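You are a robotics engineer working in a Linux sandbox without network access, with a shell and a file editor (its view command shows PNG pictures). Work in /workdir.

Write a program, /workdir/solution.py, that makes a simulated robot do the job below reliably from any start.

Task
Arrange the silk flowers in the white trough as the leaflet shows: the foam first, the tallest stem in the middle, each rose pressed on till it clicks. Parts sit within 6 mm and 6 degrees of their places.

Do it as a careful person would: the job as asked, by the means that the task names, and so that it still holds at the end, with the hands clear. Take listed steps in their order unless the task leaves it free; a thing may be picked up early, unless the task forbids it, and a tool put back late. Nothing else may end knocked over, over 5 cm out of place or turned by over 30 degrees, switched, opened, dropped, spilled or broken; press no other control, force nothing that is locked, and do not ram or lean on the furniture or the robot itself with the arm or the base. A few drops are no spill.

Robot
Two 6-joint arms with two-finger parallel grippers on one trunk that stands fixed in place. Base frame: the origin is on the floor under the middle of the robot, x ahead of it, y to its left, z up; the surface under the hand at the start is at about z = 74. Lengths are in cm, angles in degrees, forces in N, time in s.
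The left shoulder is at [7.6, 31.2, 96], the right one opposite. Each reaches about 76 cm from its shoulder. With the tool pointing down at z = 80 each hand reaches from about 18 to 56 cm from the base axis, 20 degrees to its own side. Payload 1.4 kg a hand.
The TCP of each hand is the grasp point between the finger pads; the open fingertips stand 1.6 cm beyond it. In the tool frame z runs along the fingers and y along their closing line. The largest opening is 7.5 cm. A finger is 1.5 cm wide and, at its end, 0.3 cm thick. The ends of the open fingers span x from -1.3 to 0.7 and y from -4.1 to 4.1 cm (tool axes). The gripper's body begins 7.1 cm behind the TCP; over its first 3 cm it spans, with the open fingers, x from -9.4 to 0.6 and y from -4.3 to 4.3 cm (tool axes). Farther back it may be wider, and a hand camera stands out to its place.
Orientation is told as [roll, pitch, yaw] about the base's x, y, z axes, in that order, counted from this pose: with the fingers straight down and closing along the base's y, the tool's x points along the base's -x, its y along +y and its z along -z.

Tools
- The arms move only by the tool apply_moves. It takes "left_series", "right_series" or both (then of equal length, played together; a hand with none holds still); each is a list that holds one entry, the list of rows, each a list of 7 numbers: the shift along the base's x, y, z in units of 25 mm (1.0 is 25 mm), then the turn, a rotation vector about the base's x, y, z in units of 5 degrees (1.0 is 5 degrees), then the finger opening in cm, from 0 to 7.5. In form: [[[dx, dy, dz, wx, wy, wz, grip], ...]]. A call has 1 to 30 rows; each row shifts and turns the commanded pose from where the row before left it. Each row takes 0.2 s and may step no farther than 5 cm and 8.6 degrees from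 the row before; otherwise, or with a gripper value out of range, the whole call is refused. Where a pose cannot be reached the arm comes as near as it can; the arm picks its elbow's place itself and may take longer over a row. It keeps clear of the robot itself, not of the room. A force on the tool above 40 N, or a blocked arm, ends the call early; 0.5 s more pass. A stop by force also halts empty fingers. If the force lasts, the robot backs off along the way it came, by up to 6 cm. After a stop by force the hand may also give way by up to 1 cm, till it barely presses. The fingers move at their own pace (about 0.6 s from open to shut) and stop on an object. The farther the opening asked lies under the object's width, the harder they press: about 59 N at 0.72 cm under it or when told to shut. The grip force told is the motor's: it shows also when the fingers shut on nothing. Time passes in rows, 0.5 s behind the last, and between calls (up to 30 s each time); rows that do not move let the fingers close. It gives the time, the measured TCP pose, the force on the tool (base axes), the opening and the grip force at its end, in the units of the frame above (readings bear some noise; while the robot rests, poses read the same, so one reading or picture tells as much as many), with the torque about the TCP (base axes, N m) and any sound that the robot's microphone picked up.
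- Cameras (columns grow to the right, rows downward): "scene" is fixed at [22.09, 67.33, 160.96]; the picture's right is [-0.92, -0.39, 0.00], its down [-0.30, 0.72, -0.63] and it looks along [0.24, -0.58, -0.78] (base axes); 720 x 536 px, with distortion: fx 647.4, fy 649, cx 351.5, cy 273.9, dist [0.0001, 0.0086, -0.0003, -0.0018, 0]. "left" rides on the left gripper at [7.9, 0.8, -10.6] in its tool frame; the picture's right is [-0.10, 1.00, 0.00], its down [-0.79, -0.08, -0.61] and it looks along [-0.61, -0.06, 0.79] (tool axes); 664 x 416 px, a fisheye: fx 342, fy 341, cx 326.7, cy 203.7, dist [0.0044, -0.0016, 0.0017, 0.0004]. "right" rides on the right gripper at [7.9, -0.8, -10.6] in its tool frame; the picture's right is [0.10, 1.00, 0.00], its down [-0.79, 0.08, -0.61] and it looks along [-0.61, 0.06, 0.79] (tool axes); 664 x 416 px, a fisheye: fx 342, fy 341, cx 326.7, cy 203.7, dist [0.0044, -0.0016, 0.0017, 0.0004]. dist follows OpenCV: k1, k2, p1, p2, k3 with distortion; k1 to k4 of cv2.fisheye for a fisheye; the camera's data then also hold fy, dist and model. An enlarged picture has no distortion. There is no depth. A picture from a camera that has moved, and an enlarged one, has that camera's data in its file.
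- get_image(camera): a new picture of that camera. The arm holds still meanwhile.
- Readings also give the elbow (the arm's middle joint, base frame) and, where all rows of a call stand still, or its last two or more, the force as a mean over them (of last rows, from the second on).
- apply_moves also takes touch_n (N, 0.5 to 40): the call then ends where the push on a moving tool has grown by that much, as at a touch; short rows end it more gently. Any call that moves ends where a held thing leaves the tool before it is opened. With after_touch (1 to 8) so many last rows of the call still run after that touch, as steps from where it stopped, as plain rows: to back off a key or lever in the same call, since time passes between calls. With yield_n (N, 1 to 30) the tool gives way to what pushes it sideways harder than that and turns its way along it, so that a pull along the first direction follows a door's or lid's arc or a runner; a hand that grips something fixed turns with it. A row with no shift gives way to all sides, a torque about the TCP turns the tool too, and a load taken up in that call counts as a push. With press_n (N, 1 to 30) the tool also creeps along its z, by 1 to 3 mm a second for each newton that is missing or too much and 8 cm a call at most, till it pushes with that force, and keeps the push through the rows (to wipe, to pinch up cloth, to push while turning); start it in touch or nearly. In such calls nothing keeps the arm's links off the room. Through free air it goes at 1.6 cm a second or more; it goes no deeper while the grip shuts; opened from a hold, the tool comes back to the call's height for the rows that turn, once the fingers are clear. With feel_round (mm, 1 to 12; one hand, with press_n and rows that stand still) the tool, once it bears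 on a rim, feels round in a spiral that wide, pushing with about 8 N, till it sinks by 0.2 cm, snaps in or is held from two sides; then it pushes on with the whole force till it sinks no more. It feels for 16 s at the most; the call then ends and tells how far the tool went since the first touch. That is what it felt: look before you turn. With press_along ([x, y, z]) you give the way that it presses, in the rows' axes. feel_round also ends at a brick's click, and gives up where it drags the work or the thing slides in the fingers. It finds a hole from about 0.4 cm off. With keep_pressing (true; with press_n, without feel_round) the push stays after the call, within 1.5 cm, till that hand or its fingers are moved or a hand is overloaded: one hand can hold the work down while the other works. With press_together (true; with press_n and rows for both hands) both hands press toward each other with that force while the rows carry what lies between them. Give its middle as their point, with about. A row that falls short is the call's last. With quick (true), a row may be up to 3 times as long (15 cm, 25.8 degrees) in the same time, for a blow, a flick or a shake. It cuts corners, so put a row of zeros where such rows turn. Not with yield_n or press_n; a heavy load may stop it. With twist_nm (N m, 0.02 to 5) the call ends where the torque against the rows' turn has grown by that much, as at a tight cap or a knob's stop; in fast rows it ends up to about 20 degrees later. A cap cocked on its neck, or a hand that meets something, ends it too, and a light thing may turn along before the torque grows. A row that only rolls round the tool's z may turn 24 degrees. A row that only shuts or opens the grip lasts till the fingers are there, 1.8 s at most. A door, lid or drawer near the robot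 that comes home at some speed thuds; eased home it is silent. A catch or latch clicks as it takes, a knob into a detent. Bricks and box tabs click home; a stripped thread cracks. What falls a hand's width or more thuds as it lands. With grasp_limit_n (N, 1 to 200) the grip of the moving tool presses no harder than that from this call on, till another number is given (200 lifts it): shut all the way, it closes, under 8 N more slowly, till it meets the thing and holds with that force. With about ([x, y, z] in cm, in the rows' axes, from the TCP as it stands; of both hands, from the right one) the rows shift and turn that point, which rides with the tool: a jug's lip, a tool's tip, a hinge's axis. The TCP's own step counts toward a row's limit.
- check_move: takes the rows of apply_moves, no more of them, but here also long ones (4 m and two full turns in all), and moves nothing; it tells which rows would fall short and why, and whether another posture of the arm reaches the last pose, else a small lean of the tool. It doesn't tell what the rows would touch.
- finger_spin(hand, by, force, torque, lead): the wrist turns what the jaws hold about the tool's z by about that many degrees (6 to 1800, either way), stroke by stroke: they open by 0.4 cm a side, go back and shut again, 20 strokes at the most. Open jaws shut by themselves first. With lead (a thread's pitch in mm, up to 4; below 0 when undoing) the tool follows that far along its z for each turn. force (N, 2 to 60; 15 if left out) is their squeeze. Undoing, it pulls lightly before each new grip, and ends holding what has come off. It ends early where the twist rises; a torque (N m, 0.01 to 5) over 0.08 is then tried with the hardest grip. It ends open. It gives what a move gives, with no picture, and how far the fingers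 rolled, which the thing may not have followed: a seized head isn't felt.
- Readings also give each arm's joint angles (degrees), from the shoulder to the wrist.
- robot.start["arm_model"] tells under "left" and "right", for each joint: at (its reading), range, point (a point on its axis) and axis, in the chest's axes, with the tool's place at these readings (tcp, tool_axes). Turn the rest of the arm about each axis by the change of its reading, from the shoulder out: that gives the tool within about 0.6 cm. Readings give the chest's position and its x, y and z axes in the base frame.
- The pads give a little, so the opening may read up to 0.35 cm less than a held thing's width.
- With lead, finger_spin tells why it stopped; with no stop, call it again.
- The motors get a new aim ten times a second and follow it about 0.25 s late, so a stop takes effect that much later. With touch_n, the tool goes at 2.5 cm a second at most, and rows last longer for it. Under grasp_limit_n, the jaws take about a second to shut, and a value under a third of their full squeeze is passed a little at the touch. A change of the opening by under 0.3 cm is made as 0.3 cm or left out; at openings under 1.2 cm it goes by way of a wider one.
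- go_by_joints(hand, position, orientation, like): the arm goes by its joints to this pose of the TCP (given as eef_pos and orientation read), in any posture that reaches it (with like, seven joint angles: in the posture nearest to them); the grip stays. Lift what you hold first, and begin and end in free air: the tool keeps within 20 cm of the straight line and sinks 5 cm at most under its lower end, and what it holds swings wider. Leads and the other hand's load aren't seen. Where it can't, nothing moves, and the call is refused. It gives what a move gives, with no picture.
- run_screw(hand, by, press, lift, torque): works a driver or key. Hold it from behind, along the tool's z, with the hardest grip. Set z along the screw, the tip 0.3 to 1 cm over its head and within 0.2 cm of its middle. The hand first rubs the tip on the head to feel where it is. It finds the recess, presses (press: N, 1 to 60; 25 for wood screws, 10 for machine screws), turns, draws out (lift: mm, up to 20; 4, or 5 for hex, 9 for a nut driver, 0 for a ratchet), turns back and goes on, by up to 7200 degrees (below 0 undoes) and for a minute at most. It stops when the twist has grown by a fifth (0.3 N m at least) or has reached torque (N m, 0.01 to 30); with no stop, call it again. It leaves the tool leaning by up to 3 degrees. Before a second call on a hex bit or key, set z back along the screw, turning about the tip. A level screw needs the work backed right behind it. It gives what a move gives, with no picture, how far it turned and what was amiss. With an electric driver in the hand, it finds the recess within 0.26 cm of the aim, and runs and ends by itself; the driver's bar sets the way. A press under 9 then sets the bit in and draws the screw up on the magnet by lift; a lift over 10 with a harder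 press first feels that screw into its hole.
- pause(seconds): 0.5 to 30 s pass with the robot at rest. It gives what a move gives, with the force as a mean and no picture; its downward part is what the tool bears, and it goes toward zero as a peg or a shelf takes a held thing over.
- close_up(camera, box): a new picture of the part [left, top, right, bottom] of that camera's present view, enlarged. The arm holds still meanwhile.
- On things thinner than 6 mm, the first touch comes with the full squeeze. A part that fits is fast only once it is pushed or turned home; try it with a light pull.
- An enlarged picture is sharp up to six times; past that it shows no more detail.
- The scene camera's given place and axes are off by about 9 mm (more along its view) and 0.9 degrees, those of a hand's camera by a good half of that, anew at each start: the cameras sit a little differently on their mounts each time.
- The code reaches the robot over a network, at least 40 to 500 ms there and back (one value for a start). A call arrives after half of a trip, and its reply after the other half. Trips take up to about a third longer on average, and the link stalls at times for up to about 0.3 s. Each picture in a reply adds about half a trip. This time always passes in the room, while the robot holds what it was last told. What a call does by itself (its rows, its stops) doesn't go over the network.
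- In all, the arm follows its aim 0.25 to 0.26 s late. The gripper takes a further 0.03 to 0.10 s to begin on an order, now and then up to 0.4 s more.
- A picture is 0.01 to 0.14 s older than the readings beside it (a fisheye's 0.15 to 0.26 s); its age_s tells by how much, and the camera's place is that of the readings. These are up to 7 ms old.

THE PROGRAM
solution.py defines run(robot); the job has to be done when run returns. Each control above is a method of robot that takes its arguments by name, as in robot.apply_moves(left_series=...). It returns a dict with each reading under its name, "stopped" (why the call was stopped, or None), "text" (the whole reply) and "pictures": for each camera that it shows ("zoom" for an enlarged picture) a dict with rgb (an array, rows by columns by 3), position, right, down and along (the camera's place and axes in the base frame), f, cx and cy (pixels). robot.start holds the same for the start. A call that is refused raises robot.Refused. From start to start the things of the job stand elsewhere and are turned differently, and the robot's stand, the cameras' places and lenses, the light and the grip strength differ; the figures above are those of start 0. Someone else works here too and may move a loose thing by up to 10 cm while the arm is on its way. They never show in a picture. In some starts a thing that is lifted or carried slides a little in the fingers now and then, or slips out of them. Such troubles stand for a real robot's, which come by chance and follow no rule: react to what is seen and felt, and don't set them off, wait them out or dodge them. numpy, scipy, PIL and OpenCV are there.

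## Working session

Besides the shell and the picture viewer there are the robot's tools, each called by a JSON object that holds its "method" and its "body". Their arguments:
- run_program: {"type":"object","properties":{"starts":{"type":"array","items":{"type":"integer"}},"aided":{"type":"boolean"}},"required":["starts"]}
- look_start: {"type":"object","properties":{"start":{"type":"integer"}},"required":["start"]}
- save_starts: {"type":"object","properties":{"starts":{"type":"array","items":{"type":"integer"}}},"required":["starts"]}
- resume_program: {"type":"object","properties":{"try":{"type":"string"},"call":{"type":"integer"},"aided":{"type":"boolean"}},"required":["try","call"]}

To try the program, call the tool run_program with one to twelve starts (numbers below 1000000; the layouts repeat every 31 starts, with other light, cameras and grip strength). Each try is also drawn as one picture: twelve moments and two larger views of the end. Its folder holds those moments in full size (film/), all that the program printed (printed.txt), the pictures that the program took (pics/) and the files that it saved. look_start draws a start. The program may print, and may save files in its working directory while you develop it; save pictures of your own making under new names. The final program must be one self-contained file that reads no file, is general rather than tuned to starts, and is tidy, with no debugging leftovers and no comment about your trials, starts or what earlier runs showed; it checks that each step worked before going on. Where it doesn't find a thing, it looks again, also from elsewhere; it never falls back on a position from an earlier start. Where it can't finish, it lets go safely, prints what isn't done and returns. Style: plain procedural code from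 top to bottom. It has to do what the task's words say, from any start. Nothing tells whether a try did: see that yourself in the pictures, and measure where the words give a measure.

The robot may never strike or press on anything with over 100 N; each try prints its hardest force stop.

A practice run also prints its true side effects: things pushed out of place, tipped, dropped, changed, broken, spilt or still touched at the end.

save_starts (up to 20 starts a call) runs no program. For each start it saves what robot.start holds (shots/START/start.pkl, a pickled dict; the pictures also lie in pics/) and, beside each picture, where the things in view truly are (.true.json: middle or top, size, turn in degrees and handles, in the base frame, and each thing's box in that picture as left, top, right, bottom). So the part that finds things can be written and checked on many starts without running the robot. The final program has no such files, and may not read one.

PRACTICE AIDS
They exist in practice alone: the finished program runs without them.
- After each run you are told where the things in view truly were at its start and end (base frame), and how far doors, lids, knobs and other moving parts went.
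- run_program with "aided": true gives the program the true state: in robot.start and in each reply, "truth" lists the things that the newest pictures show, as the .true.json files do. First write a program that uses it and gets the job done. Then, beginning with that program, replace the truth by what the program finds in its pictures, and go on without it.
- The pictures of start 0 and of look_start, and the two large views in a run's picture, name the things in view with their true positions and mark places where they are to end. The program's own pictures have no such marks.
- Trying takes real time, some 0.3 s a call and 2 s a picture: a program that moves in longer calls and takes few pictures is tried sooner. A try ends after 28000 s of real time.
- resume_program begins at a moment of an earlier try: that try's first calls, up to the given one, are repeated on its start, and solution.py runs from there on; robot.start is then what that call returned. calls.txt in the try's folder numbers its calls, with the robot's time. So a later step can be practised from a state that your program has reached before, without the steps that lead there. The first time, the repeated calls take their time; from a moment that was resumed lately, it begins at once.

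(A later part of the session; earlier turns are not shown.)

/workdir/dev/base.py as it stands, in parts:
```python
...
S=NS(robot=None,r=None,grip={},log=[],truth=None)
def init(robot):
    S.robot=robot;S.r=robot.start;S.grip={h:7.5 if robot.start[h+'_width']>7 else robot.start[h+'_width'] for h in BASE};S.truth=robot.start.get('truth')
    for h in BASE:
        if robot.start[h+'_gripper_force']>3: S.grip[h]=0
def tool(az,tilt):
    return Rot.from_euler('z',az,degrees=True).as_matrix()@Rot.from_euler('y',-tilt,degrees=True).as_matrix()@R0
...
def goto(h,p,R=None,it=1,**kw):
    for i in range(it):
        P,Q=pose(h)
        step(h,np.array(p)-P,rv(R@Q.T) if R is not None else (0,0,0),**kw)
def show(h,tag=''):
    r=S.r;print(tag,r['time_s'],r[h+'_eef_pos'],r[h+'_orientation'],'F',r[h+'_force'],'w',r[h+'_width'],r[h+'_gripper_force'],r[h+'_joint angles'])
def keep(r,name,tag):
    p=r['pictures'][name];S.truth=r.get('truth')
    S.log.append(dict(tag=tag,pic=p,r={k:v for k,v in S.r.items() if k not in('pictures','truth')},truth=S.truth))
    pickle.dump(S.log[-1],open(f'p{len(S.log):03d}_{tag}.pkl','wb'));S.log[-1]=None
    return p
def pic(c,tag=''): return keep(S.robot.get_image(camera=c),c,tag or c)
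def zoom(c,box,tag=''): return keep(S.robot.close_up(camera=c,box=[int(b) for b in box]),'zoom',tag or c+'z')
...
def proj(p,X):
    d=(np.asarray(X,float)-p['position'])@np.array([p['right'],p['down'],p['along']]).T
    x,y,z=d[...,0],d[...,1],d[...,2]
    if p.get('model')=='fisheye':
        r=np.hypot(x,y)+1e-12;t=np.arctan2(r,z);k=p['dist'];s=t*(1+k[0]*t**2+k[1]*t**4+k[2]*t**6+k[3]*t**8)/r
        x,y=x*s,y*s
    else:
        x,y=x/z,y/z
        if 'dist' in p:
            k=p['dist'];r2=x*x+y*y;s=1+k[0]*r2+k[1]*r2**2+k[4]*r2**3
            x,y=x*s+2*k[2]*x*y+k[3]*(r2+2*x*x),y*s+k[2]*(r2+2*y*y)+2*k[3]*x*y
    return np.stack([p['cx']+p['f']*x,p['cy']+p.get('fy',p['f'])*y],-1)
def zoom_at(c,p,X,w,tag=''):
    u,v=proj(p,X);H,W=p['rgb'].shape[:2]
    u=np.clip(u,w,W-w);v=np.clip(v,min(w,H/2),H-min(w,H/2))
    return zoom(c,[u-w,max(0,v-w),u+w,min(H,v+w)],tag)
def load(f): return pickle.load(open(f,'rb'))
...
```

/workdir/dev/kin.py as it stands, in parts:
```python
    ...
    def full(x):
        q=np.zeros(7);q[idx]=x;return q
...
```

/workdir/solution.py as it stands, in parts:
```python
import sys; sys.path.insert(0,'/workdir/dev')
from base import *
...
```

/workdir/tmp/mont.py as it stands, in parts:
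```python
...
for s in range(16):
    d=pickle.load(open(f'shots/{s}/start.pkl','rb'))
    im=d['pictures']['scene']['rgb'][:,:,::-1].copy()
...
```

View /workdir/tmp/a.png

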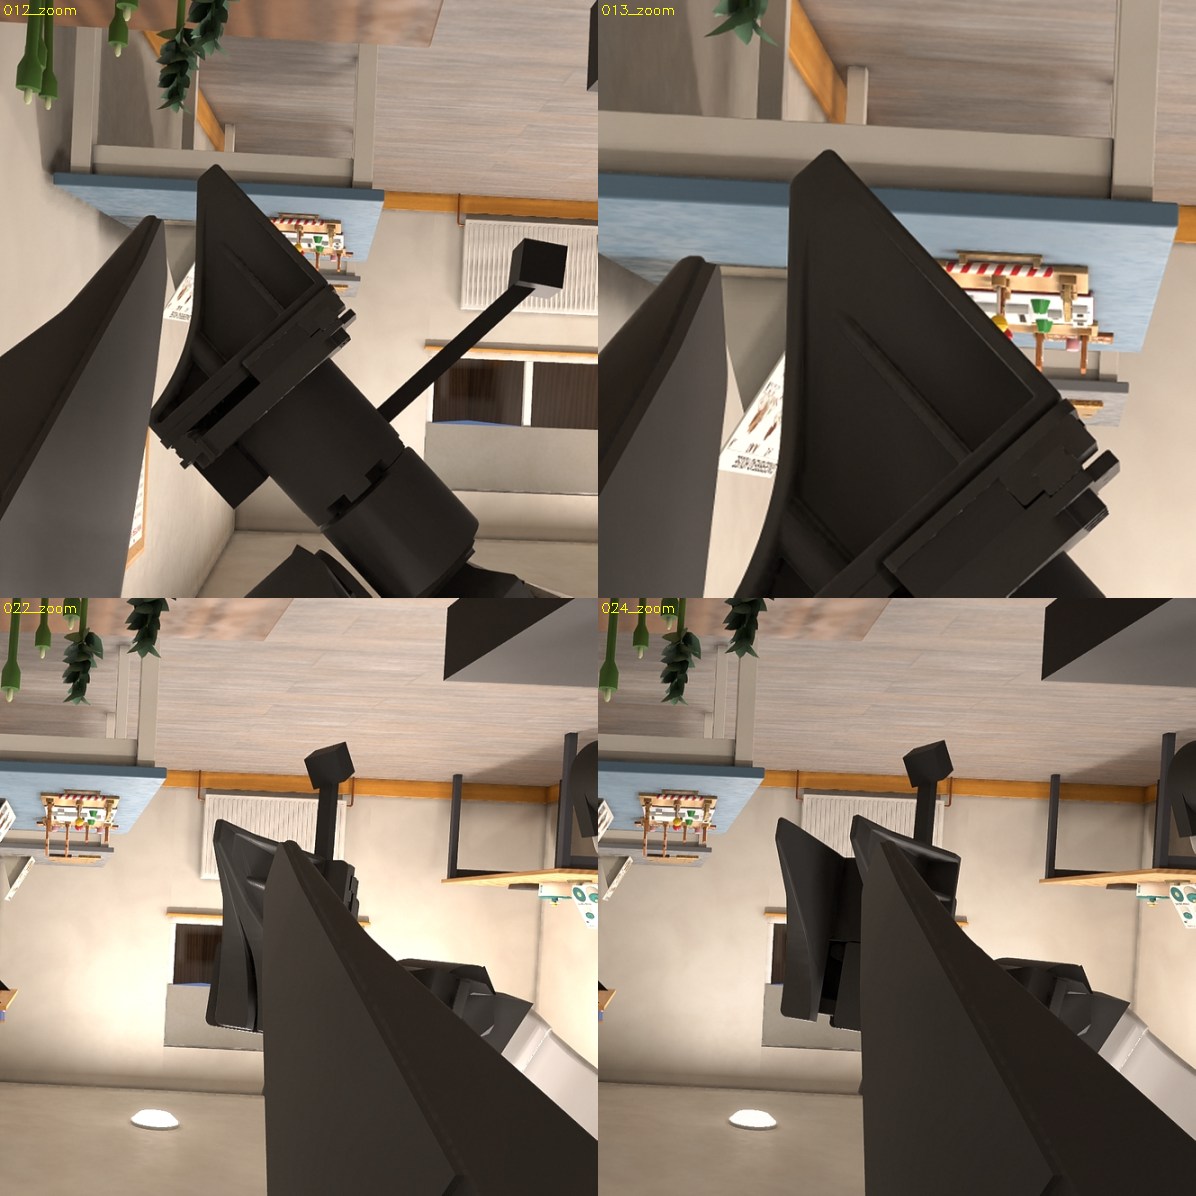

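```bash
cd /workdir; cat > tmp/t.py <<'E'
import sys; sys.path.insert(0,'/workdir/dev')
from base import *
T=[]
for (s,c) in [(0,'scene'),(5,'scene'),(7,'scene'),(13,'scene'),(0,'right'),(3,'right'),(4,'right'),(6,'right'),(5,'left'),(7,'left'),(11,'left'),(14,'left')]:
    im=load(f'shots/{s}/start.pkl')['pictures'][c]['rgb']
    im=cv2.GaussianBlur(im,(0,0),1)
    x=im.reshape(-1,3);L=np.log(x+4.)
    a=np.full((300,300,3),255,np.uint8)
    for g in np.arange(-.75,1.3,.25):
        k=int((g+.8)*140);cv2.line(a,(k,0),(k,299),(0,0,255) if g==0 else (220,220,220));cv2.line(a,(0,299-k),(299,299-k),(0,0,255) if g==0 else (220,220,220))
    u=np.clip(((L[:,0]-L[:,1]+.8)*140).astype(int),0,299);v=np.clip(299-((L[:,1]-L[:,2]+.8)*140).astype(int),0,299)
    a[v,u]=x[:,::-1];cv2.putText(a,f'{s} {c}',(3,14),0,.5,(0,0,0));T.append(a)
cv2.imwrite('tmp/a.png',np.vstack([np.hstack(T[i:i+4]) for i in (0,4,8)]))
for s in range(21):
    o=[]
    for c in ('left','right'):
        im=load(f'shots/{s}/start.pkl')['pictures'][c]['rgb']
        m=np.median(im[395:412,230:430].reshape(-1,3),0);L=np.log(m+4);o+=[m,L[0]-L[1],L[1]-L[2]]
    print(s,*[np.round(v,2) for v in o])
E
python3 tmp/t.py
```

```text
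0 [40. 37. 34.] 0.07 0.08 [52. 52. 50.] 0.0 0.04
1 [38. 38. 36.] 0.0 0.05 [55. 50. 46.] 0.09 0.08
2 [28. 26. 24.] 0.06 0.07 [52. 51. 47.] 0.02 0.08
3 [45. 45. 43.] 0.0 0.04 [43. 44. 43.] -0.02 0.02
4 [48. 45. 44.] 0.06 0.02 [46. 44. 42.] 0.04 0.04
5 [48. 43. 38.] 0.1 0.11 [64. 59. 55.] 0.08 0.07
6 [36. 33. 31.] 0.08 0.06 [74. 71. 71.] 0.04 0.0
7 [54. 50. 46.] 0.07 0.08 [53. 50. 46.] 0.05 0.08
8 [33. 31. 28.] 0.06 0.09 [45. 42. 38.] 0.06 0.09
9 [39. 33. 27.] 0.15 0.18 [42. 37. 31.] 0.12 0.16
10 [48. 48. 47.] 0.0 0.02 [46. 48. 48.] -0.04 0.0
11 [44. 42. 38.] 0.04 0.09 [61. 58. 55.] 0.05 0.05
12 [29. 26. 24.] 0.1 0.07 [56. 51. 47.] 0.09 0.08
13 [40. 38. 38.] 0.05 0.0 [59. 57. 56.] 0.03 0.02
14 [47. 45. 45.] 0.04 0.0 [79. 82. 82.] -0.04 0.0
15 [36. 33. 29.] 0.08 0.11 [41. 38. 34.] 0.07 0.1
16 [25. 22. 20.] 0.11 0.08 [38. 33. 29.] 0.13 0.11
17 [33. 29. 25.] 0.11 0.13 [49.  44.  39.5] 0.1 0.1
18 [35. 36. 36.] -0.03 0.0 [45. 44. 43.] 0.02 0.02
19 [47. 47. 45.] 0.0 0.04 [52. 50. 47.] 0.04 0.06
20 [40. 40. 39.] 0.0 0.02 [54. 51. 49.] 0.05 0.04
```

View /workdir/tmp/a.png

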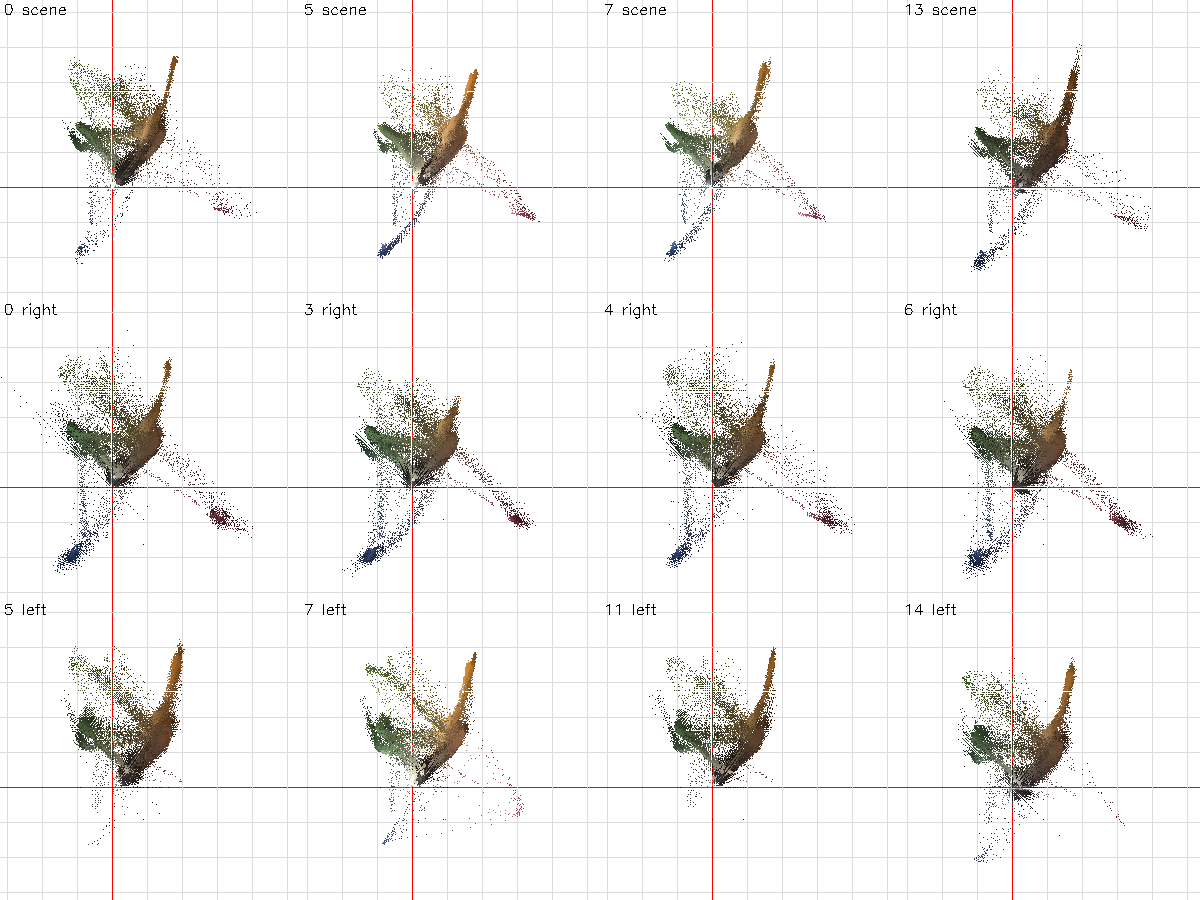

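```bash
cd /workdir; cat > tmp/t.py <<'E'
import sys; sys.path.insert(0,'/workdir/dev')
from base import *
import json,collections
D=collections.defaultdict(list)
for s in range(21):
    T={}
    for c in ['scene','left','right']:
        for t in json.load(open(f'shots/{s}/pics/000_{c}.true.json'))['things']: T[(t['name'],tuple(t['centre']))]=t
    T=list(T.values())
    for st,k in (('stem stand',('stem','sprig')),('flower head stand',('rose',))):
        b=[t for t in T if t['name']==st][0]
        R=Rot.from_euler('z',b['yaw'],degrees=True).as_matrix()
        for t in T:
            if t is not b and any(t['name'].endswith(x) for x in k):
                p=(np.array(t['centre'])-b['centre'])@R
                D[(t['name'],int(round(p[0]/3.6)),int(round(p[1]/3)))].append(p)
for k,v in D.items(): print(k,len(v),np.mean(v,0),np.std(v,0))
E
python3 tmp/t.py; python3 - <<'E'
import cv2
a=cv2.imread('/workdir/runs/007_start10/pics/021_zoom.png')[130:310,280:460];b=cv2.imread('/workdir/runs/007_start10/pics/008_zoom.png')[170:350,220:400]
c=cv2.imread('/workdir/runs/007_start10/pics/020_zoom.png')[150:330,170:350]
import numpy as np
cv2.imwrite('/workdir/tmp/a.png',cv2.resize(np.hstack([a,b,c]),None,fx=2.5,fy=2.5,interpolation=cv2.INTER_CUBIC))
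E
```

```text
('short stem', -1, 0) 21 [-3.76 -0.5   4.6 ] [0.04 0.04 0.  ]
('medium stem', -2, 1) 21 [-7.53  4.26  6.4 ] [0.04 0.04 0.  ]
('tall stem', 2, 2) 21 [7.54 4.78 8.2 ] [0.05 0.06 0.  ]
('medium stem', 0, 2) 21 [-0.01  4.72  6.4 ] [0.05 0.05 0.  ]
('short stem', 1, 0) 21 [ 3.75 -0.5   4.6 ] [0.04 0.05 0.  ]
('leaf sprig', -2, -2) 21 [-7.63 -5.37  5.7 ] [0.04 0.05 0.  ]
('leaf sprig', 2, -2) 21 [ 7.35 -5.35  5.7 ] [0.04 0.06 0.  ]
('blue silk rose', 1, -1) 21 [ 3.49 -3.5   2.3 ] [0.04 0.05 0.  ]
('white silk rose', 2, 1) 21 [6.98 3.99 2.3 ] [0.04 0.06 0.  ]
('pink silk rose', -1, -1) 21 [-3.52 -3.51  2.3 ] [0.04 0.03 0.  ]
('white silk rose', -2, 1) 21 [-7.   4.   2.3] [0.04 0.04 0.  ]
('blue silk rose', 0, 1) 21 [-0.01  3.99  2.3 ] [0.04 0.04 0.  ]
```

View /workdir/tmp/a.png

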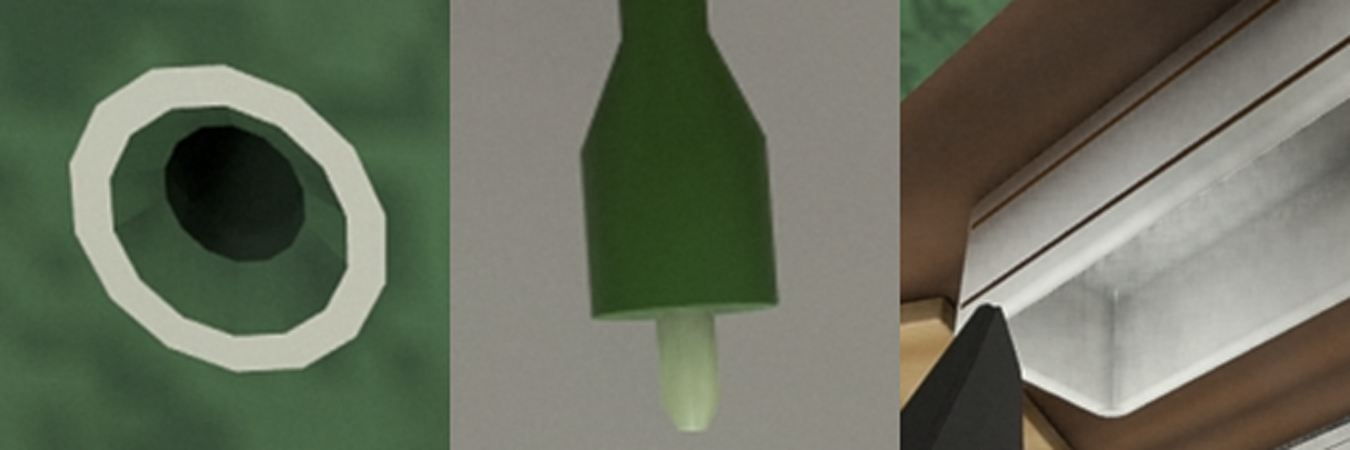

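```bash
mkdir -p /workdir/src && cd /workdir && cat > src/a_head.py <<'E'
"""Arrange the silk flowers in the trough as the leaflet shows. Lengths are in cm."""
from types import SimpleNamespace

import cv2
import numpy as np
from scipy.spatial import ConvexHull
from scipy.spatial.transform import Rotation

UP = np.array([0.0, 0.0, 1.0])
TABLE = 74.0
RANDOM = np.random.default_rng(0)


# ---------------------------------------------------------------- poses (4 x 4 matrices)

def unit(v):
    return v / (np.linalg.norm(v, axis=-1, keepdims=True) + 1e-12)


def frame(position=(0, 0, 0), rotation=np.eye(3)):
    pose = np.eye(4)
    pose[:3, :3], pose[:3, 3] = rotation, position
    return pose


def turn(degrees):
    """The rotation matrix of a rotation vector."""
    return Rotation.from_rotvec(np.asarray(degrees, float), degrees=True).as_matrix()


def turn_of(rotation):
    return Rotation.from_matrix(rotation[:3, :3]).as_rotvec(degrees=True)


def turn_about(point, degrees):
    rotation = turn(degrees)
    return frame(point - rotation @ point, rotation)


def turn_between(a, b):
    """The shortest rotation vector that takes direction a to direction b."""
    axis = np.cross(a, b)
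    return unit(axis) * np.degrees(np.arctan2(np.linalg.norm(axis), a @ b))


def inverse(pose):
    return frame(-pose[:3, 3] @ pose[:3, :3], pose[:3, :3].T)


def apply(pose, points):
    return np.asarray(points, float) @ pose[:3, :3].T + pose[:3, 3]


def on_table(x, y, yaw):
    return frame((x, y, TABLE), turn((0, 0, yaw)))


def heading(v):
    return np.degrees(np.arctan2(v[1], v[0]))


def towards(azimuth):
    return np.array([np.cos(np.radians(azimuth)), np.sin(np.radians(azimuth)), 0.0])


def tool_pose(position, azimuth, tilt):
    """The tool with its fingers swung up by tilt from straight down, towards azimuth."""
    return frame(position, turn((0, 0, azimuth)) @ turn((0, -tilt, 0)) @ np.diag([-1.0, 1.0, -1.0]))


E
cat > src/b_shapes.py <<'E'
# ---------------------------------------------------------------- shapes (lists of convex pieces)

def piece(points, colour=None):
    """A convex piece. Without a colour it only hides things and is in the way."""
    points = np.asarray(points, float)
    hull = ConvexHull(points)
    edges = np.array([(*np.delete(corners, k), face, other)
                      for face, (corners, others) in enumerate(zip(hull.simplices, hull.neighbors))
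                      for k, other in enumerate(others) if face < other])
    return SimpleNamespace(points=points, planes=hull.equations, edges=edges, colour=colour)


def placed(pose, shape, plain=False):
    """The shape moved to a pose; plain drops its colours."""
    moved = []
    for p in shape:
        normals = p.planes[:, :3] @ pose[:3, :3].T
        planes = np.c_[normals, p.planes[:, 3] - normals @ pose[:3, 3]]
        moved.append(SimpleNamespace(points=apply(pose, p.points), planes=planes, edges=p.edges,
                                     colour=None if plain else p.colour))
    return moved


def lathe(profile, colour=None, at=(0, 0), sides=20):
    """A round piece from (radius, height) pairs."""
    angles = np.arange(sides) * 2 * np.pi / sides
    return piece([(at[0] + r * np.cos(a), at[1] + r * np.sin(a), z) for r, z in profile for a in angles], colour)


def slab(length, width, low, high, corner, colour=None, bevel=0.0):
    """An upright box with rounded corners and bevelled rims."""
    arc = np.radians([0, 30, 60, 90])
    levels = [(bevel, low), (0, low + bevel), (0, high - bevel), (bevel, high)]
    return piece([(sx * (length / 2 - corner + (corner - inset) * np.cos(a)),
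                   sy * (width / 2 - corner + (corner - inset) * np.sin(a)), z)
                  for inset, z in levels for sx in (-1, 1) for sy in (-1, 1) for a in arc], colour)


def box(xs, ys, zs):
    return piece([(x, y, z) for x in xs for y in ys for z in zs])


E
cat > src/c_vision.py <<'E'
# ---------------------------------------------------------------- pictures

def project(view, points):
    """Pixel places of points; points behind the camera land far outside the picture."""
    x, y, z = np.moveaxis((points - view.pose[:3, 3]) @ view.pose[:3, :3], -1, 0)
    k = view.dist
    if view.model == "fisheye":
        r = np.hypot(x, y) + 1e-9
        t = np.arctan2(r, z)
        t2 = t * t
        scale = t * (1 + t2 * (k[0] + t2 * (k[1] + t2 * (k[2] + t2 * k[3])))) / r
    else:
        scale = 1 / np.maximum(z, 1e-3)
        if k is not None:
            r2 = np.minimum((x * x + y * y) * scale * scale, 1.0)
            scale = scale * (1 + r2 * (k[0] + r2 * k[1]))
    return np.stack([view.cx + view.f * x * scale, view.cy + view.fy * y * scale], -1)


def in_picture(view, pixels, margin=1):
    height, width = view.rgb.shape[:2]
    return np.all((pixels >= margin) & (pixels <= (width - 1 - margin, height - 1 - margin)), -1)


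def sample(image, pixels):
    return cv2.remap(image, pixels.astype(np.float32), None, cv2.INTER_LINEAR, borderMode=cv2.BORDER_REPLICATE)


def likeness(rgb, colour):
    """How well white-balanced pixels match a named colour, from 0 to 1."""
    def above(value, limit, softness):
        return np.clip(0.5 + (value - limit) / (2 * softness), 0, 1)

    logs = np.log(rgb + 4)
    red, yellow, light = logs[..., 0] - logs[..., 1], logs[..., 1] - logs[..., 2], logs[..., 1]
    green = above(-red, 0.13, 0.08)
    if colour == "green":
        return green * above(yellow, 0.05, 0.1)
    if colour == "foam":
        return green * above(yellow, 0.05, 0.1) * above(-yellow, -0.62, 0.1)
    if colour == "stem":
        return green * above(yellow, 0.56, 0.12)
    if colour == "white":
        return above(-np.abs(red), -0.13, 0.06) * above(-np.abs(yellow - 0.03), -0.22, 0.07) * above(light, 4.2, 0.25)
    if colour == "wood":
        return above(red, 0.04, 0.06) * above(yellow - red, 0.12, 0.07) * above(yellow, 0.28, 0.06)
    if colour == "blue":
        return above(-yellow, 0.25, 0.12)
    if colour == "pink":
        return above(red - yellow, 0.5, 0.2)
    return above(-light, -4.1, 0.6)


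def blocked(shape, eye, points, slack=0.15):
    """Which points lie behind a piece of the shape, seen from eye."""
    rays = points - eye
    reach = 1 - slack / np.linalg.norm(rays, axis=1)
    hidden = np.zeros(len(points), bool)
    for p in shape:
        gap, rate = -(p.planes[:, :3] @ eye + p.planes[:, 3]), rays @ p.planes[:, :3].T
        t = gap / np.where(np.abs(rate) < 1e-12, 1e-12, rate)
        enter = np.where(rate < 0, t, 0).max(1)
        hidden |= enter < np.minimum(np.where(rate >= 0, t, np.inf).min(1), reach)
    return hidden


def outline(shape, eye, pitch):
    """Points about pitch radians apart on the coloured pieces' outlines as seen from eye, each with
    its outward direction, its piece's index and its share of a full step."""
    rows = []
    for index, p in enumerate(shape):
        if p.colour is None:
            continue
        front = p.planes[:, :3] @ eye + p.planes[:, 3] > 0
        edges = p.edges[front[p.edges[:, 2]] != front[p.edges[:, 3]]]
        a, b = p.points[edges[:, 0]], p.points[edges[:, 1]]
        normal = np.cross(unit(a - eye), unit(b - eye))
        steps = np.linalg.norm(normal, axis=1) / pitch
        outward = unit(normal) * np.sign(normal @ (eye - p.points.mean(0)))[:, None]
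        counts = np.ceil(steps).astype(int)
        edge = np.repeat(np.arange(len(edges)), counts)
        along = (np.arange(len(edge)) - (np.cumsum(counts) - counts)[edge] + 0.5) / counts[edge]
        rows.append(np.c_[a[edge] + (b - a)[edge] * along[:, None], outward[edge],
                          np.full(len(edge), index), steps[edge] / counts[edge]])
    rows = np.vstack(rows)
    return rows[:, :3], rows[:, 3:6], rows[:, 6].astype(int), rows[:, 7]


def find_edges(view, shape, span):
    """Looks up to span pixels to both sides of a placed shape's outline for the edge of its colour."""
    eye = view.pose[:3, 3]
    points, outward, index, share = outline(shape, eye, 7 / view.f)
    pixel = np.linalg.norm(points - eye, axis=1) / view.f
    colours = np.array([shape[i].colour for i in index])
    keep = in_picture(view, project(view, points), 4)
    beside = points + outward * pixel[:, None] * 2
    keep[keep] = ~blocked(shape + view.hands, eye, beside[keep])
    for colour in set(colours):
        mine = keep & (colours == colour)
        alike = [p for p in shape if p.colour == colour]
        keep[mine] = ~blocked(alike, eye, beside[mine], -100)
    points, outward, index, share, pixel, colours = (a[keep] for a in (points, outward, index, share, pixel, colours))
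    shift, clear = np.zeros(len(points)), np.zeros(len(points))
    if len(points):
        width = int(np.clip(span // 3, 3, 6))
        offsets = np.arange(-span - width, span + width + 1.0)
        across = points[:, None] + outward[:, None] * (pixel[:, None] * offsets)[..., None]
        along = np.cross(outward, unit(points - eye))[:, None] * pixel[:, None, None]
        rgb = np.mean([sample(view.rgb, project(view, across + k * along)) for k in (-1.5, 0, 1.5)], 0)
        match = np.zeros(rgb.shape[:2])
        for colour in set(colours):
            match[colours == colour] = likeness(rgb[colours == colour], colour)
        sums = np.cumsum(match, 1) / width
        step = 2 * sums[:, width:-width] - sums[:, :-2 * width] - sums[:, 2 * width:]
        best = np.argmax(step * (1 - 0.4 * (offsets[width:-width] / span) ** 2), 1)
        row = np.arange(len(points))
        clear = np.clip((step[row, best] - 0.25) / 0.3, 0, 1)
        near = np.clip(best[:, None] + width + np.arange(-2, 4), 0, len(offsets) - 1)
        ramp = rgb[row[:, None], near]
        change = np.maximum(np.einsum("nkc,nc->nk", np.diff(ramp, axis=1), ramp[:, -1] - ramp[:, 0]), 0) ** 2 + 1e-9
        shift = offsets[best + width] + 0.5 + change @ np.arange(-2, 3) / change.sum(1)
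    return SimpleNamespace(points=points, outward=outward, index=index, share=share, pixel=pixel,
                           shift=shift, clear=clear)


def fit(views, shape, pose, slack, spans=(24, 16, 10, 6, 4, 4), pivot=(0, 0, 0)):
    """Moves a shape until its outline lies on the edges in the views. slack tells how far the pose
    may be off along (cm) and about (degrees) its own axes. Gives the pose and the share of the
    outline that was found in the worst view."""
    stiffness = np.diag(1 / np.r_[slack[:3], np.radians(slack[3:])] ** 2)
    total = np.zeros(6)
    for span in spans:
        found = [find_edges(view, placed(pose, shape), span) for view in views]
        centre, axes = apply(pose, pivot), pose[:3, :3]
        rows = np.vstack([np.c_[e.outward @ axes, np.cross(e.points - centre, e.outward) @ axes] / e.pixel[:, None]
                          for e in found])
        shift = np.concatenate([e.shift for e in found])
        trust = np.concatenate([e.share * e.clear for e in found])
        move = np.zeros(6)
        for scale in span * np.array([1, 0.6, 0.4, 0.3, 0.2, 0.2]):
            weight = trust / (1 + ((shift - rows @ move) / scale) ** 2) ** 2 / (2 * scale) ** 2
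            move = np.linalg.solve(rows.T * weight @ rows + stiffness, rows.T * weight @ shift - stiffness @ total)
        total += move
        pose = frame(axes @ move[:3]) @ turn_about(centre, axes @ np.degrees(move[3:])) @ pose
    return pose, min((e.share * e.clear) @ (np.abs(e.shift) < 2) / max(e.share.sum(), 10) for e in found)


def probes(shape, eye):
    """Points of a shape that should show a colour (weight above 0) or should not (below 0)."""
    distance = np.linalg.norm(eye)
    rim, outward, index, share = outline(shape, eye, 1.5 / distance)
    middles = np.array([p.points.mean(0) for p in shape])[index]
    colours = np.array([shape[i].colour for i in index])
    chosen = RANDOM.random(len(rim)) < share + 0.1
    rim, outward, index, middles, colours = (a[chosen] for a in (rim, outward, index, middles, colours))
    inner = rim - outward * np.minimum(np.sum((rim - middles) * outward, 1), RANDOM.uniform(0.4, 2, len(rim)))[:, None]
    outer = rim + outward * RANDOM.uniform(0.5, 2, (len(rim), 1))
    groups = []
    for colour in sorted(set(colours)):
        mine = colours == colour
        others = [p for p in shape if p.colour != colour]
        inside = inner[mine][~blocked(others, eye, rim[mine] - 0.3 * outward[mine], 0.5)]
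        outside = outer[mine][~blocked([p for p in shape if p.colour == colour], eye, outer[mine], -100)]
        groups.append((colour, np.r_[inside, outside], np.r_[np.ones(len(inside)), -np.ones(len(outside))]))
    return groups


def search(view, shape, guess, reach, swing, lean=3.0):
    """The pose at which an upright shape best matches the colours in the view, within reach (cm) and
    swing (degrees) of the guess; lean is how far (degrees) the camera may be askew."""
    eye = view.pose[:3, 3]
    distance = np.linalg.norm(guess[:3, 3] - eye)
    maps = {p.colour: likeness(view.rgb, p.colour) for p in shape if p.colour}

    def score(poses, groups, blur):
        total = 0
        for colour, points, weights in groups:
            if len(points):
                pixels = project(view, points @ poses[:, :3, :3].transpose(0, 2, 1) + poses[:, None, :3, 3])
                total = total + (sample(blur[colour], pixels) * in_picture(view, pixels)) @ weights
        return total / sum((weights > 0).sum() for _, _, weights in groups)

    def blurred(cm):
        return {colour: cv2.GaussianBlur(m, (0, 0), cm * view.f / distance) for colour, m in maps.items()}

    coarse, fine = blurred(0.7), blurred(0.25)
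    grid = np.arange(-reach, reach + 0.1, 1.5)
    shifts = np.array([frame((x, y, 0)) for x in grid for y in grid])
    starts = []
    for yaw in np.arange(-swing, swing + 0.1, 7.5):
        pose = guess @ frame(rotation=turn((0, 0, yaw)))
        values = score(shifts @ pose, probes(shape, apply(inverse(pose), eye)), coarse)
        starts.append((values.max(), shifts[values.argmax()] @ pose))
    results = []
    for _, pose in sorted(starts, key=lambda s: -s[0])[:3]:
        groups = probes(shape, apply(inverse(pose), eye))
        mean, spread = np.zeros(6), np.diag([0.8, 0.8, 0.4 * lean, lean, lean, 4.0]) ** 2
        for k in range(10):
            tries = RANDOM.multivariate_normal(mean, spread, 300)
            poses = np.tile(pose, (len(tries), 1, 1))
            poses[:, :3, :3] = turn(tries[:, 3:]) @ pose[:3, :3]
            poses[:, :3, 3] += tries[:, :3] * (1, 1, 0) + tries[:, 2:3] * unit(eye - pose[:3, 3])
            values = score(poses, groups, coarse if k < 3 else fine) - 0.004 * np.sum(tries[:, 3:5] ** 2, 1) / lean ** 2
            elite = tries[np.argsort(-values)[:30]]
            mean, spread = elite.mean(0), 0.8 * np.cov(elite.T) + 0.3 * spread
        results.append((values.max(), poses[values.argmax()]))
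    value, pose = max(results, key=lambda r: r[0])
    return pose, value


E
cat > dev/vis.py <<'E'
import sys,pickle,glob,time
sys.path.insert(0,'/workdir/dev')
for _f in sorted(glob.glob('/workdir/src/[a-c]*.py')): exec(compile(open(_f).read(),_f,'exec'))
np.set_printoptions(precision=2,suppress=True,linewidth=200)
def load(f): return pickle.load(open(f,'rb'))
def mkview(p,white=(1,1,1)):
    from scipy.linalg import polar
    R=polar(np.array([p['right'],p['down'],p['along']]).T)[0]
    return SimpleNamespace(rgb=p['rgb'].astype(np.float32)/np.float32(white),pose=frame(p['position'],R),f=p['f'],fy=p.get('fy',p['f']),cx=p['cx'],cy=p['cy'],dist=p.get('dist'),model=p.get('model'),hands=[])
def overlay(v,shapes,sc=1):
    im=cv2.resize(np.clip(v.rgb[:,:,::-1]*1.25,0,255).astype(np.uint8),None,fx=sc,fy=sc,interpolation=cv2.INTER_CUBIC)
    for sh in shapes:
        e=find_edges(v,sh,4)
        for u,s,c in zip(project(v,e.points),e.shift,e.clear):
            cv2.circle(im,tuple(int(round(x*16)) for x in (u+.5)*sc-.5),16,(0,255,255) if c>.5 and abs(s)<2 else (0,0,255),-1,cv2.LINE_AA,4)
    return im
def montage(ims,n,out='/workdir/tmp/a.png',sc=1,labels=None):
    ims=[cv2.resize(i,None,fx=sc,fy=sc,interpolation=cv2.INTER_AREA) if sc!=1 else i for i in ims]
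    H=max(i.shape[0] for i in ims);W=max(i.shape[1] for i in ims)
    M=np.zeros(((len(ims)+n-1)//n*H,n*W,3),np.uint8)
    for k,i in enumerate(ims):
        M[k//n*H:k//n*H+i.shape[0],k%n*W:k%n*W+i.shape[1]]=i
        if labels: cv2.putText(M,str(labels[k]),(k%n*W+3,k//n*H+14),0,.45,(0,255,255),1)
    cv2.imwrite(out,M)
E
cat > solution.py <<'E'
import sys; sys.path.insert(0,'/workdir/dev')
from base import *
def look(h,X,az,tilt,d,tag):
    R=tool(az,tilt);X=np.array(X,float)
    dirn=Rot.from_euler('z',az,degrees=True).as_matrix()@np.array([np.cos(np.radians(52.4-tilt+16)),0,-np.sin(np.radians(52.4-tilt+16))])
    P=X-dirn*d-R@[7.9,0,-10.6]
    goto(h,P,R,it=2);show(h,tag);p=pic(h,tag);zoom(h,[180,0,480,210],tag+'z');zoom_at(h,p,X,60,tag+'zz')
def run(robot):
    init(robot)
    T={t['name']:np.array(t['centre']) for t in S.truth}
    goto('right',[32,-30,104],tool(0,20))
    goto('left',[32,36,104],tool(5,20))
    look('left',T['stem stand']+[0,0,3],10,25,36,'stems')
    look('left',T['stem stand']+[0,0,3],-15,35,32,'stems')
    look('left',T['foam block']+[0,0,3],-40,20,32,'foam')
    look('left',T['white trough']+[0,0,2],-30,25,36,'trough')
    goto('left',[32,36,104],tool(5,20))
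    look('right',T['flower head stand'],0,20,30,'roses')
    look('right',T['flower head stand'],20,42,26,'roses')
    goto('right',[36,-25,98],tool(20,30))
    look('right',T['white trough']+[0,0,2],55,35,36,'trough')
    look('right',T['foam block']+[0,0,3],65,30,30,'foam')
    look('right',T['foam block']+[0,0,3],25,10,30,'foam')
E
```

```text
(no output)
```

{"method": "run_program", "body": {"starts": [7,9], "aided": true}}

```text
start 7: the program ran to its end; ended at 41 s after 49 calls; force stops 0; side effects: none; picture: runs/009_start7/film.png
truly, at the start (base frame, cm): white trough middle [49.7, 4.1, 76.9], turned -90.0 degrees; foam block middle [36.6, 3.1, 77.3], turned -90.0 degrees; short stem middle [48.1, 39.1, 80.7], turned -100.0 degrees; medium stem middle [53.5, 42.0, 82.5], turned -100.0 degrees; tall stem middle [51.4, 27.1, 84.3], turned -100.0 degrees; medium stem middle [52.6, 34.5, 82.5], turned -100.0 degrees; short stem middle [46.9, 31.7, 80.7], turned -100.0 degrees; leaf sprig middle [44.0, 43.8, 81.8], turned -100.0 degrees; leaf sprig middle [41.5, 29.0, 81.8], turned -100.0 degrees; blue silk rose middle [56.1, -32.0, 77.4], turned -70.0 degrees; white silk rose middle [64.3, -32.7, 77.4], turned -70.0 degrees; pink silk rose middle [53.7, -25.4, 77.4], turned -70.0 degrees; white silk rose middle [59.6, -19.5, 77.4], turned -70.0 degrees; blue silk rose middle [61.9, -26.1, 77.4], turned -70.0 degrees; stem stand middle [48.0, 35.3, 76.1], turned -100.0 degrees; flower head stand middle [58.2, -27.5, 75.1], turned -70.0 degrees
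truly, at the end (base frame, cm): white trough middle [49.7, 4.1, 76.9], turned -90.0 degrees; foam block middle [36.6, 3.1, 77.3], turned -90.0 degrees; short stem middle [48.1, 39.1, 80.7], turned -100.0 degrees; medium stem middle [53.5, 42.0, 82.5], turned -100.0 degrees; tall stem middle [51.4, 27.1, 84.3], turned -100.0 degrees; medium stem middle [52.6, 34.5, 82.5], turned -100.0 degrees; short stem middle [46.9, 31.7, 80.7], turned -100.0 degrees; leaf sprig middle [44.0, 43.8, 81.8], turned -100.0 degrees; leaf sprig middle [41.5, 29.0, 81.8], turned -100.0 degrees; blue silk rose middle [56.1, -32.0, 77.4], turned -70.0 degrees; white silk rose middle [64.3, -32.7, 77.4], turned -70.0 degrees; pink silk rose middle [53.7, -25.4, 77.4], turned -70.0 degrees; white silk rose middle [59.6, -19.5, 77.4], turned -70.0 degrees; blue silk rose middle [61.9, -26.1, 77.4], turned -70.0 degrees; stem stand middle [48.0, 35.3, 76.1], turned -100.0 degrees; flower head stand middle [58.2, -27.5, 75.1], turned -70.0 degrees
stems 5.9 [33.76, 32.75, 97.63] [0.1, -25.1, 10.2] F [0.7, -0.8, -0.3] w 7.5 0.1 [-5.1, -12.1, 0.0, 117.1, 49.9, 92.3, 4.7]
stems 9.2 [34.24, 39.05, 92.58] [0.0, -35.1, -14.9] F [-0.5, -0.5, -0.1] w 7.5 0.0 [-25.2, -10.9, 0.0, 130.1, 32.6, 68.3, -34.6]
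foam 13.8 [28.87, 9.56, 97.1] [0.2, -20.2, -40.1] F [2.9, -0.7, 0.5] w 7.5 0.0 [42.0, -1.5, 0.0, 108.0, 53.2, 90.9, 1.8]
trough 16.7 [37.13, 11.35, 97.43] [-0.1, -25.1, -29.9] F [2.4, -1.4, 1.0] w 7.5 0.0 [31.0, 6.3, 0.0, 100.2, 48.5, 90.4, 1.0]
roses 23.4 [49.51, -27.41, 90.39] [-0.2, -20.3, 0.1] F [-1.9, -0.7, -0.8] w 7.5 0.0 [3.6, 28.6, 0.0, 86.0, 45.1, 91.4, 3.3]
roses 26.9 [48.34, -31.04, 83.81] [0.4, -41.8, 20.0] F [0.0, 0.2, -1.0] w 7.5 0.0 [-6.2, 20.0, 0.0, 122.8, -1.4, 72.5, -20.2]
trough 32.7 [39.67, -10.06, 94.6] [-0.3, -35.0, 55.5] F [-3.5, -2.1, -0.9] w 7.5 0.1 [26.6, 7.1, 0.0, 108.5, 32.8, 74.2, -24.3]
foam 35.7 [31.82, -7.21, 93.72] [-0.1, -30.1, 65.1] F [2.3, 0.9, -0.1] w 7.5 0.1 [38.1, 0.7, 0.0, 115.7, 36.3, 77.0, -23.8]
foam 39.7 [31.03, 0.49, 96.83] [0.0, -10.1, 24.9] F [-2.1, -3.8, -2.0] w 7.5 0.1 [49.8, 28.0, 0.0, 71.3, 71.5, 94.3, 24.5]

start 9: the program ran to its end; ended at 50 s after 49 calls; force stops 0; side effects: none; picture: runs/009_start9/film.png
truly, at the start (base frame, cm): white trough middle [49.7, 4.1, 76.9], turned -90.0 degrees; foam block middle [36.8, 2.0, 77.3], turned -93.0 degrees; short stem middle [51.1, 39.8, 80.7], turned -92.0 degrees; medium stem middle [56.0, 43.3, 82.5], turned -92.0 degrees; tall stem middle [56.0, 28.3, 84.3], turned -92.0 degrees; medium stem middle [56.2, 35.8, 82.5], turned -92.0 degrees; short stem middle [50.8, 32.3, 80.7], turned -92.0 degrees; leaf sprig middle [46.4, 43.8, 81.8], turned -92.0 degrees; leaf sprig middle [45.8, 28.8, 81.8], turned -92.0 degrees; blue silk rose middle [50.0, -35.3, 77.4], turned -64.0 degrees; white silk rose middle [58.3, -35.1, 77.4], turned -64.0 degrees; pink silk rose middle [46.9, -29.0, 77.4], turned -64.0 degrees; white silk rose middle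 [52.2, -22.6, 77.4], turned -64.0 degrees; blue silk rose middle [55.2, -28.9, 77.4], turned -64.0 degrees; flower head stand middle [51.6, -30.6, 75.1], turned -64.0 degrees; stem stand middle [51.5, 36.0, 76.1], turned -92.0 degrees
truly, at the end (base frame, cm): white trough middle [49.7, 4.1, 76.9], turned -90.0 degrees; foam block middle [36.8, 2.0, 77.3], turned -93.0 degrees; short stem middle [51.1, 39.8, 80.7], turned -92.0 degrees; medium stem middle [56.0, 43.3, 82.5], turned -92.0 degrees; tall stem middle [56.0, 28.3, 84.3], turned -92.0 degrees; medium stem middle [56.2, 35.8, 82.5], turned -92.0 degrees; short stem middle [50.8, 32.3, 80.7], turned -92.0 degrees; leaf sprig middle [46.4, 43.8, 81.8], turned -92.0 degrees; leaf sprig middle [45.8, 28.8, 81.8], turned -92.0 degrees; blue silk rose middle [50.0, -35.3, 77.4], turned -64.0 degrees; white silk rose middle [58.3, -35.1, 77.4], turned -64.0 degrees; pink silk rose middle [46.9, -29.0, 77.4], turned -64.0 degrees; white silk rose middle [52.2, -22.6, 77.4], turned -64.0 degrees; blue silk rose middle [55.2, -28.9, 77.4], turned -64.0 degrees; stem stand middle [51.5, 36.0, 76.1], turned -92.0 degrees; flower head stand middle [51.6, -30.6, 75.1], turned -64.0 degrees
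stems 6.3 [37.22, 33.45, 97.51] [-0.1, -24.9, 10.0] F [-1.4, -0.5, 0.2] w 7.51 0.2 [-6.0, -4.1, 0.0, 110.6, 48.7, 91.6, 3.6]
stems 10.8 [37.76, 39.6, 92.25] [0.0, -34.7, -15.1] F [-0.4, -1.0, -0.9] w 7.51 0.0 [-23.1, -2.7, 0.0, 123.6, 30.5, 69.4, -32.9]
foam 16.6 [29.03, 8.62, 96.99] [0.0, -19.9, -40.2] F [1.3, -1.2, -0.3] w 7.51 0.0 [43.0, 0.4, 0.0, 106.3, 53.4, 91.0, 2.6]
trough 20.7 [37.16, 11.39, 97.35] [0.2, -24.9, -30.2] F [-1.8, 0.0, -0.2] w 7.51 0.1 [31.0, 6.5, 0.0, 100.1, 48.6, 90.6, 0.8]
roses 28.0 [42.79, -30.66, 90.33] [-0.2, -20.4, 0.1] F [-0.8, 0.2, -0.6] w 7.51 0.1 [-1.0, 14.0, 0.0, 106.5, 39.2, 89.8, -1.0]
roses 32.5 [41.9, -34.16, 83.96] [0.0, -41.8, 20.2] F [-0.6, 0.2, 0.2] w 7.51 0.1 [-13.5, 9.1, 0.0, 136.5, -2.2, 68.3, -26.5]
trough 39.3 [39.72, -10.15, 94.6] [0.0, -35.3, 55.2] F [2.3, 1.3, 2.0] w 7.51 0.1 [26.2, 6.9, 0.0, 108.8, 32.6, 73.7, -24.3]
foam 43.5 [31.94, -8.27, 93.68] [-0.2, -29.6, 65.2] F [1.6, -0.2, -0.2] w 7.51 0.0 [36.4, -0.1, 0.0, 116.4, 37.1, 76.4, -25.5]
foam 48.6 [31.2, -0.49, 96.86] [0.1, -10.2, 25.0] F [-0.8, -1.1, 0.0] w 7.51 0.0 [48.7, 26.3, 0.0, 73.7, 70.6, 94.0, 23.3]
```

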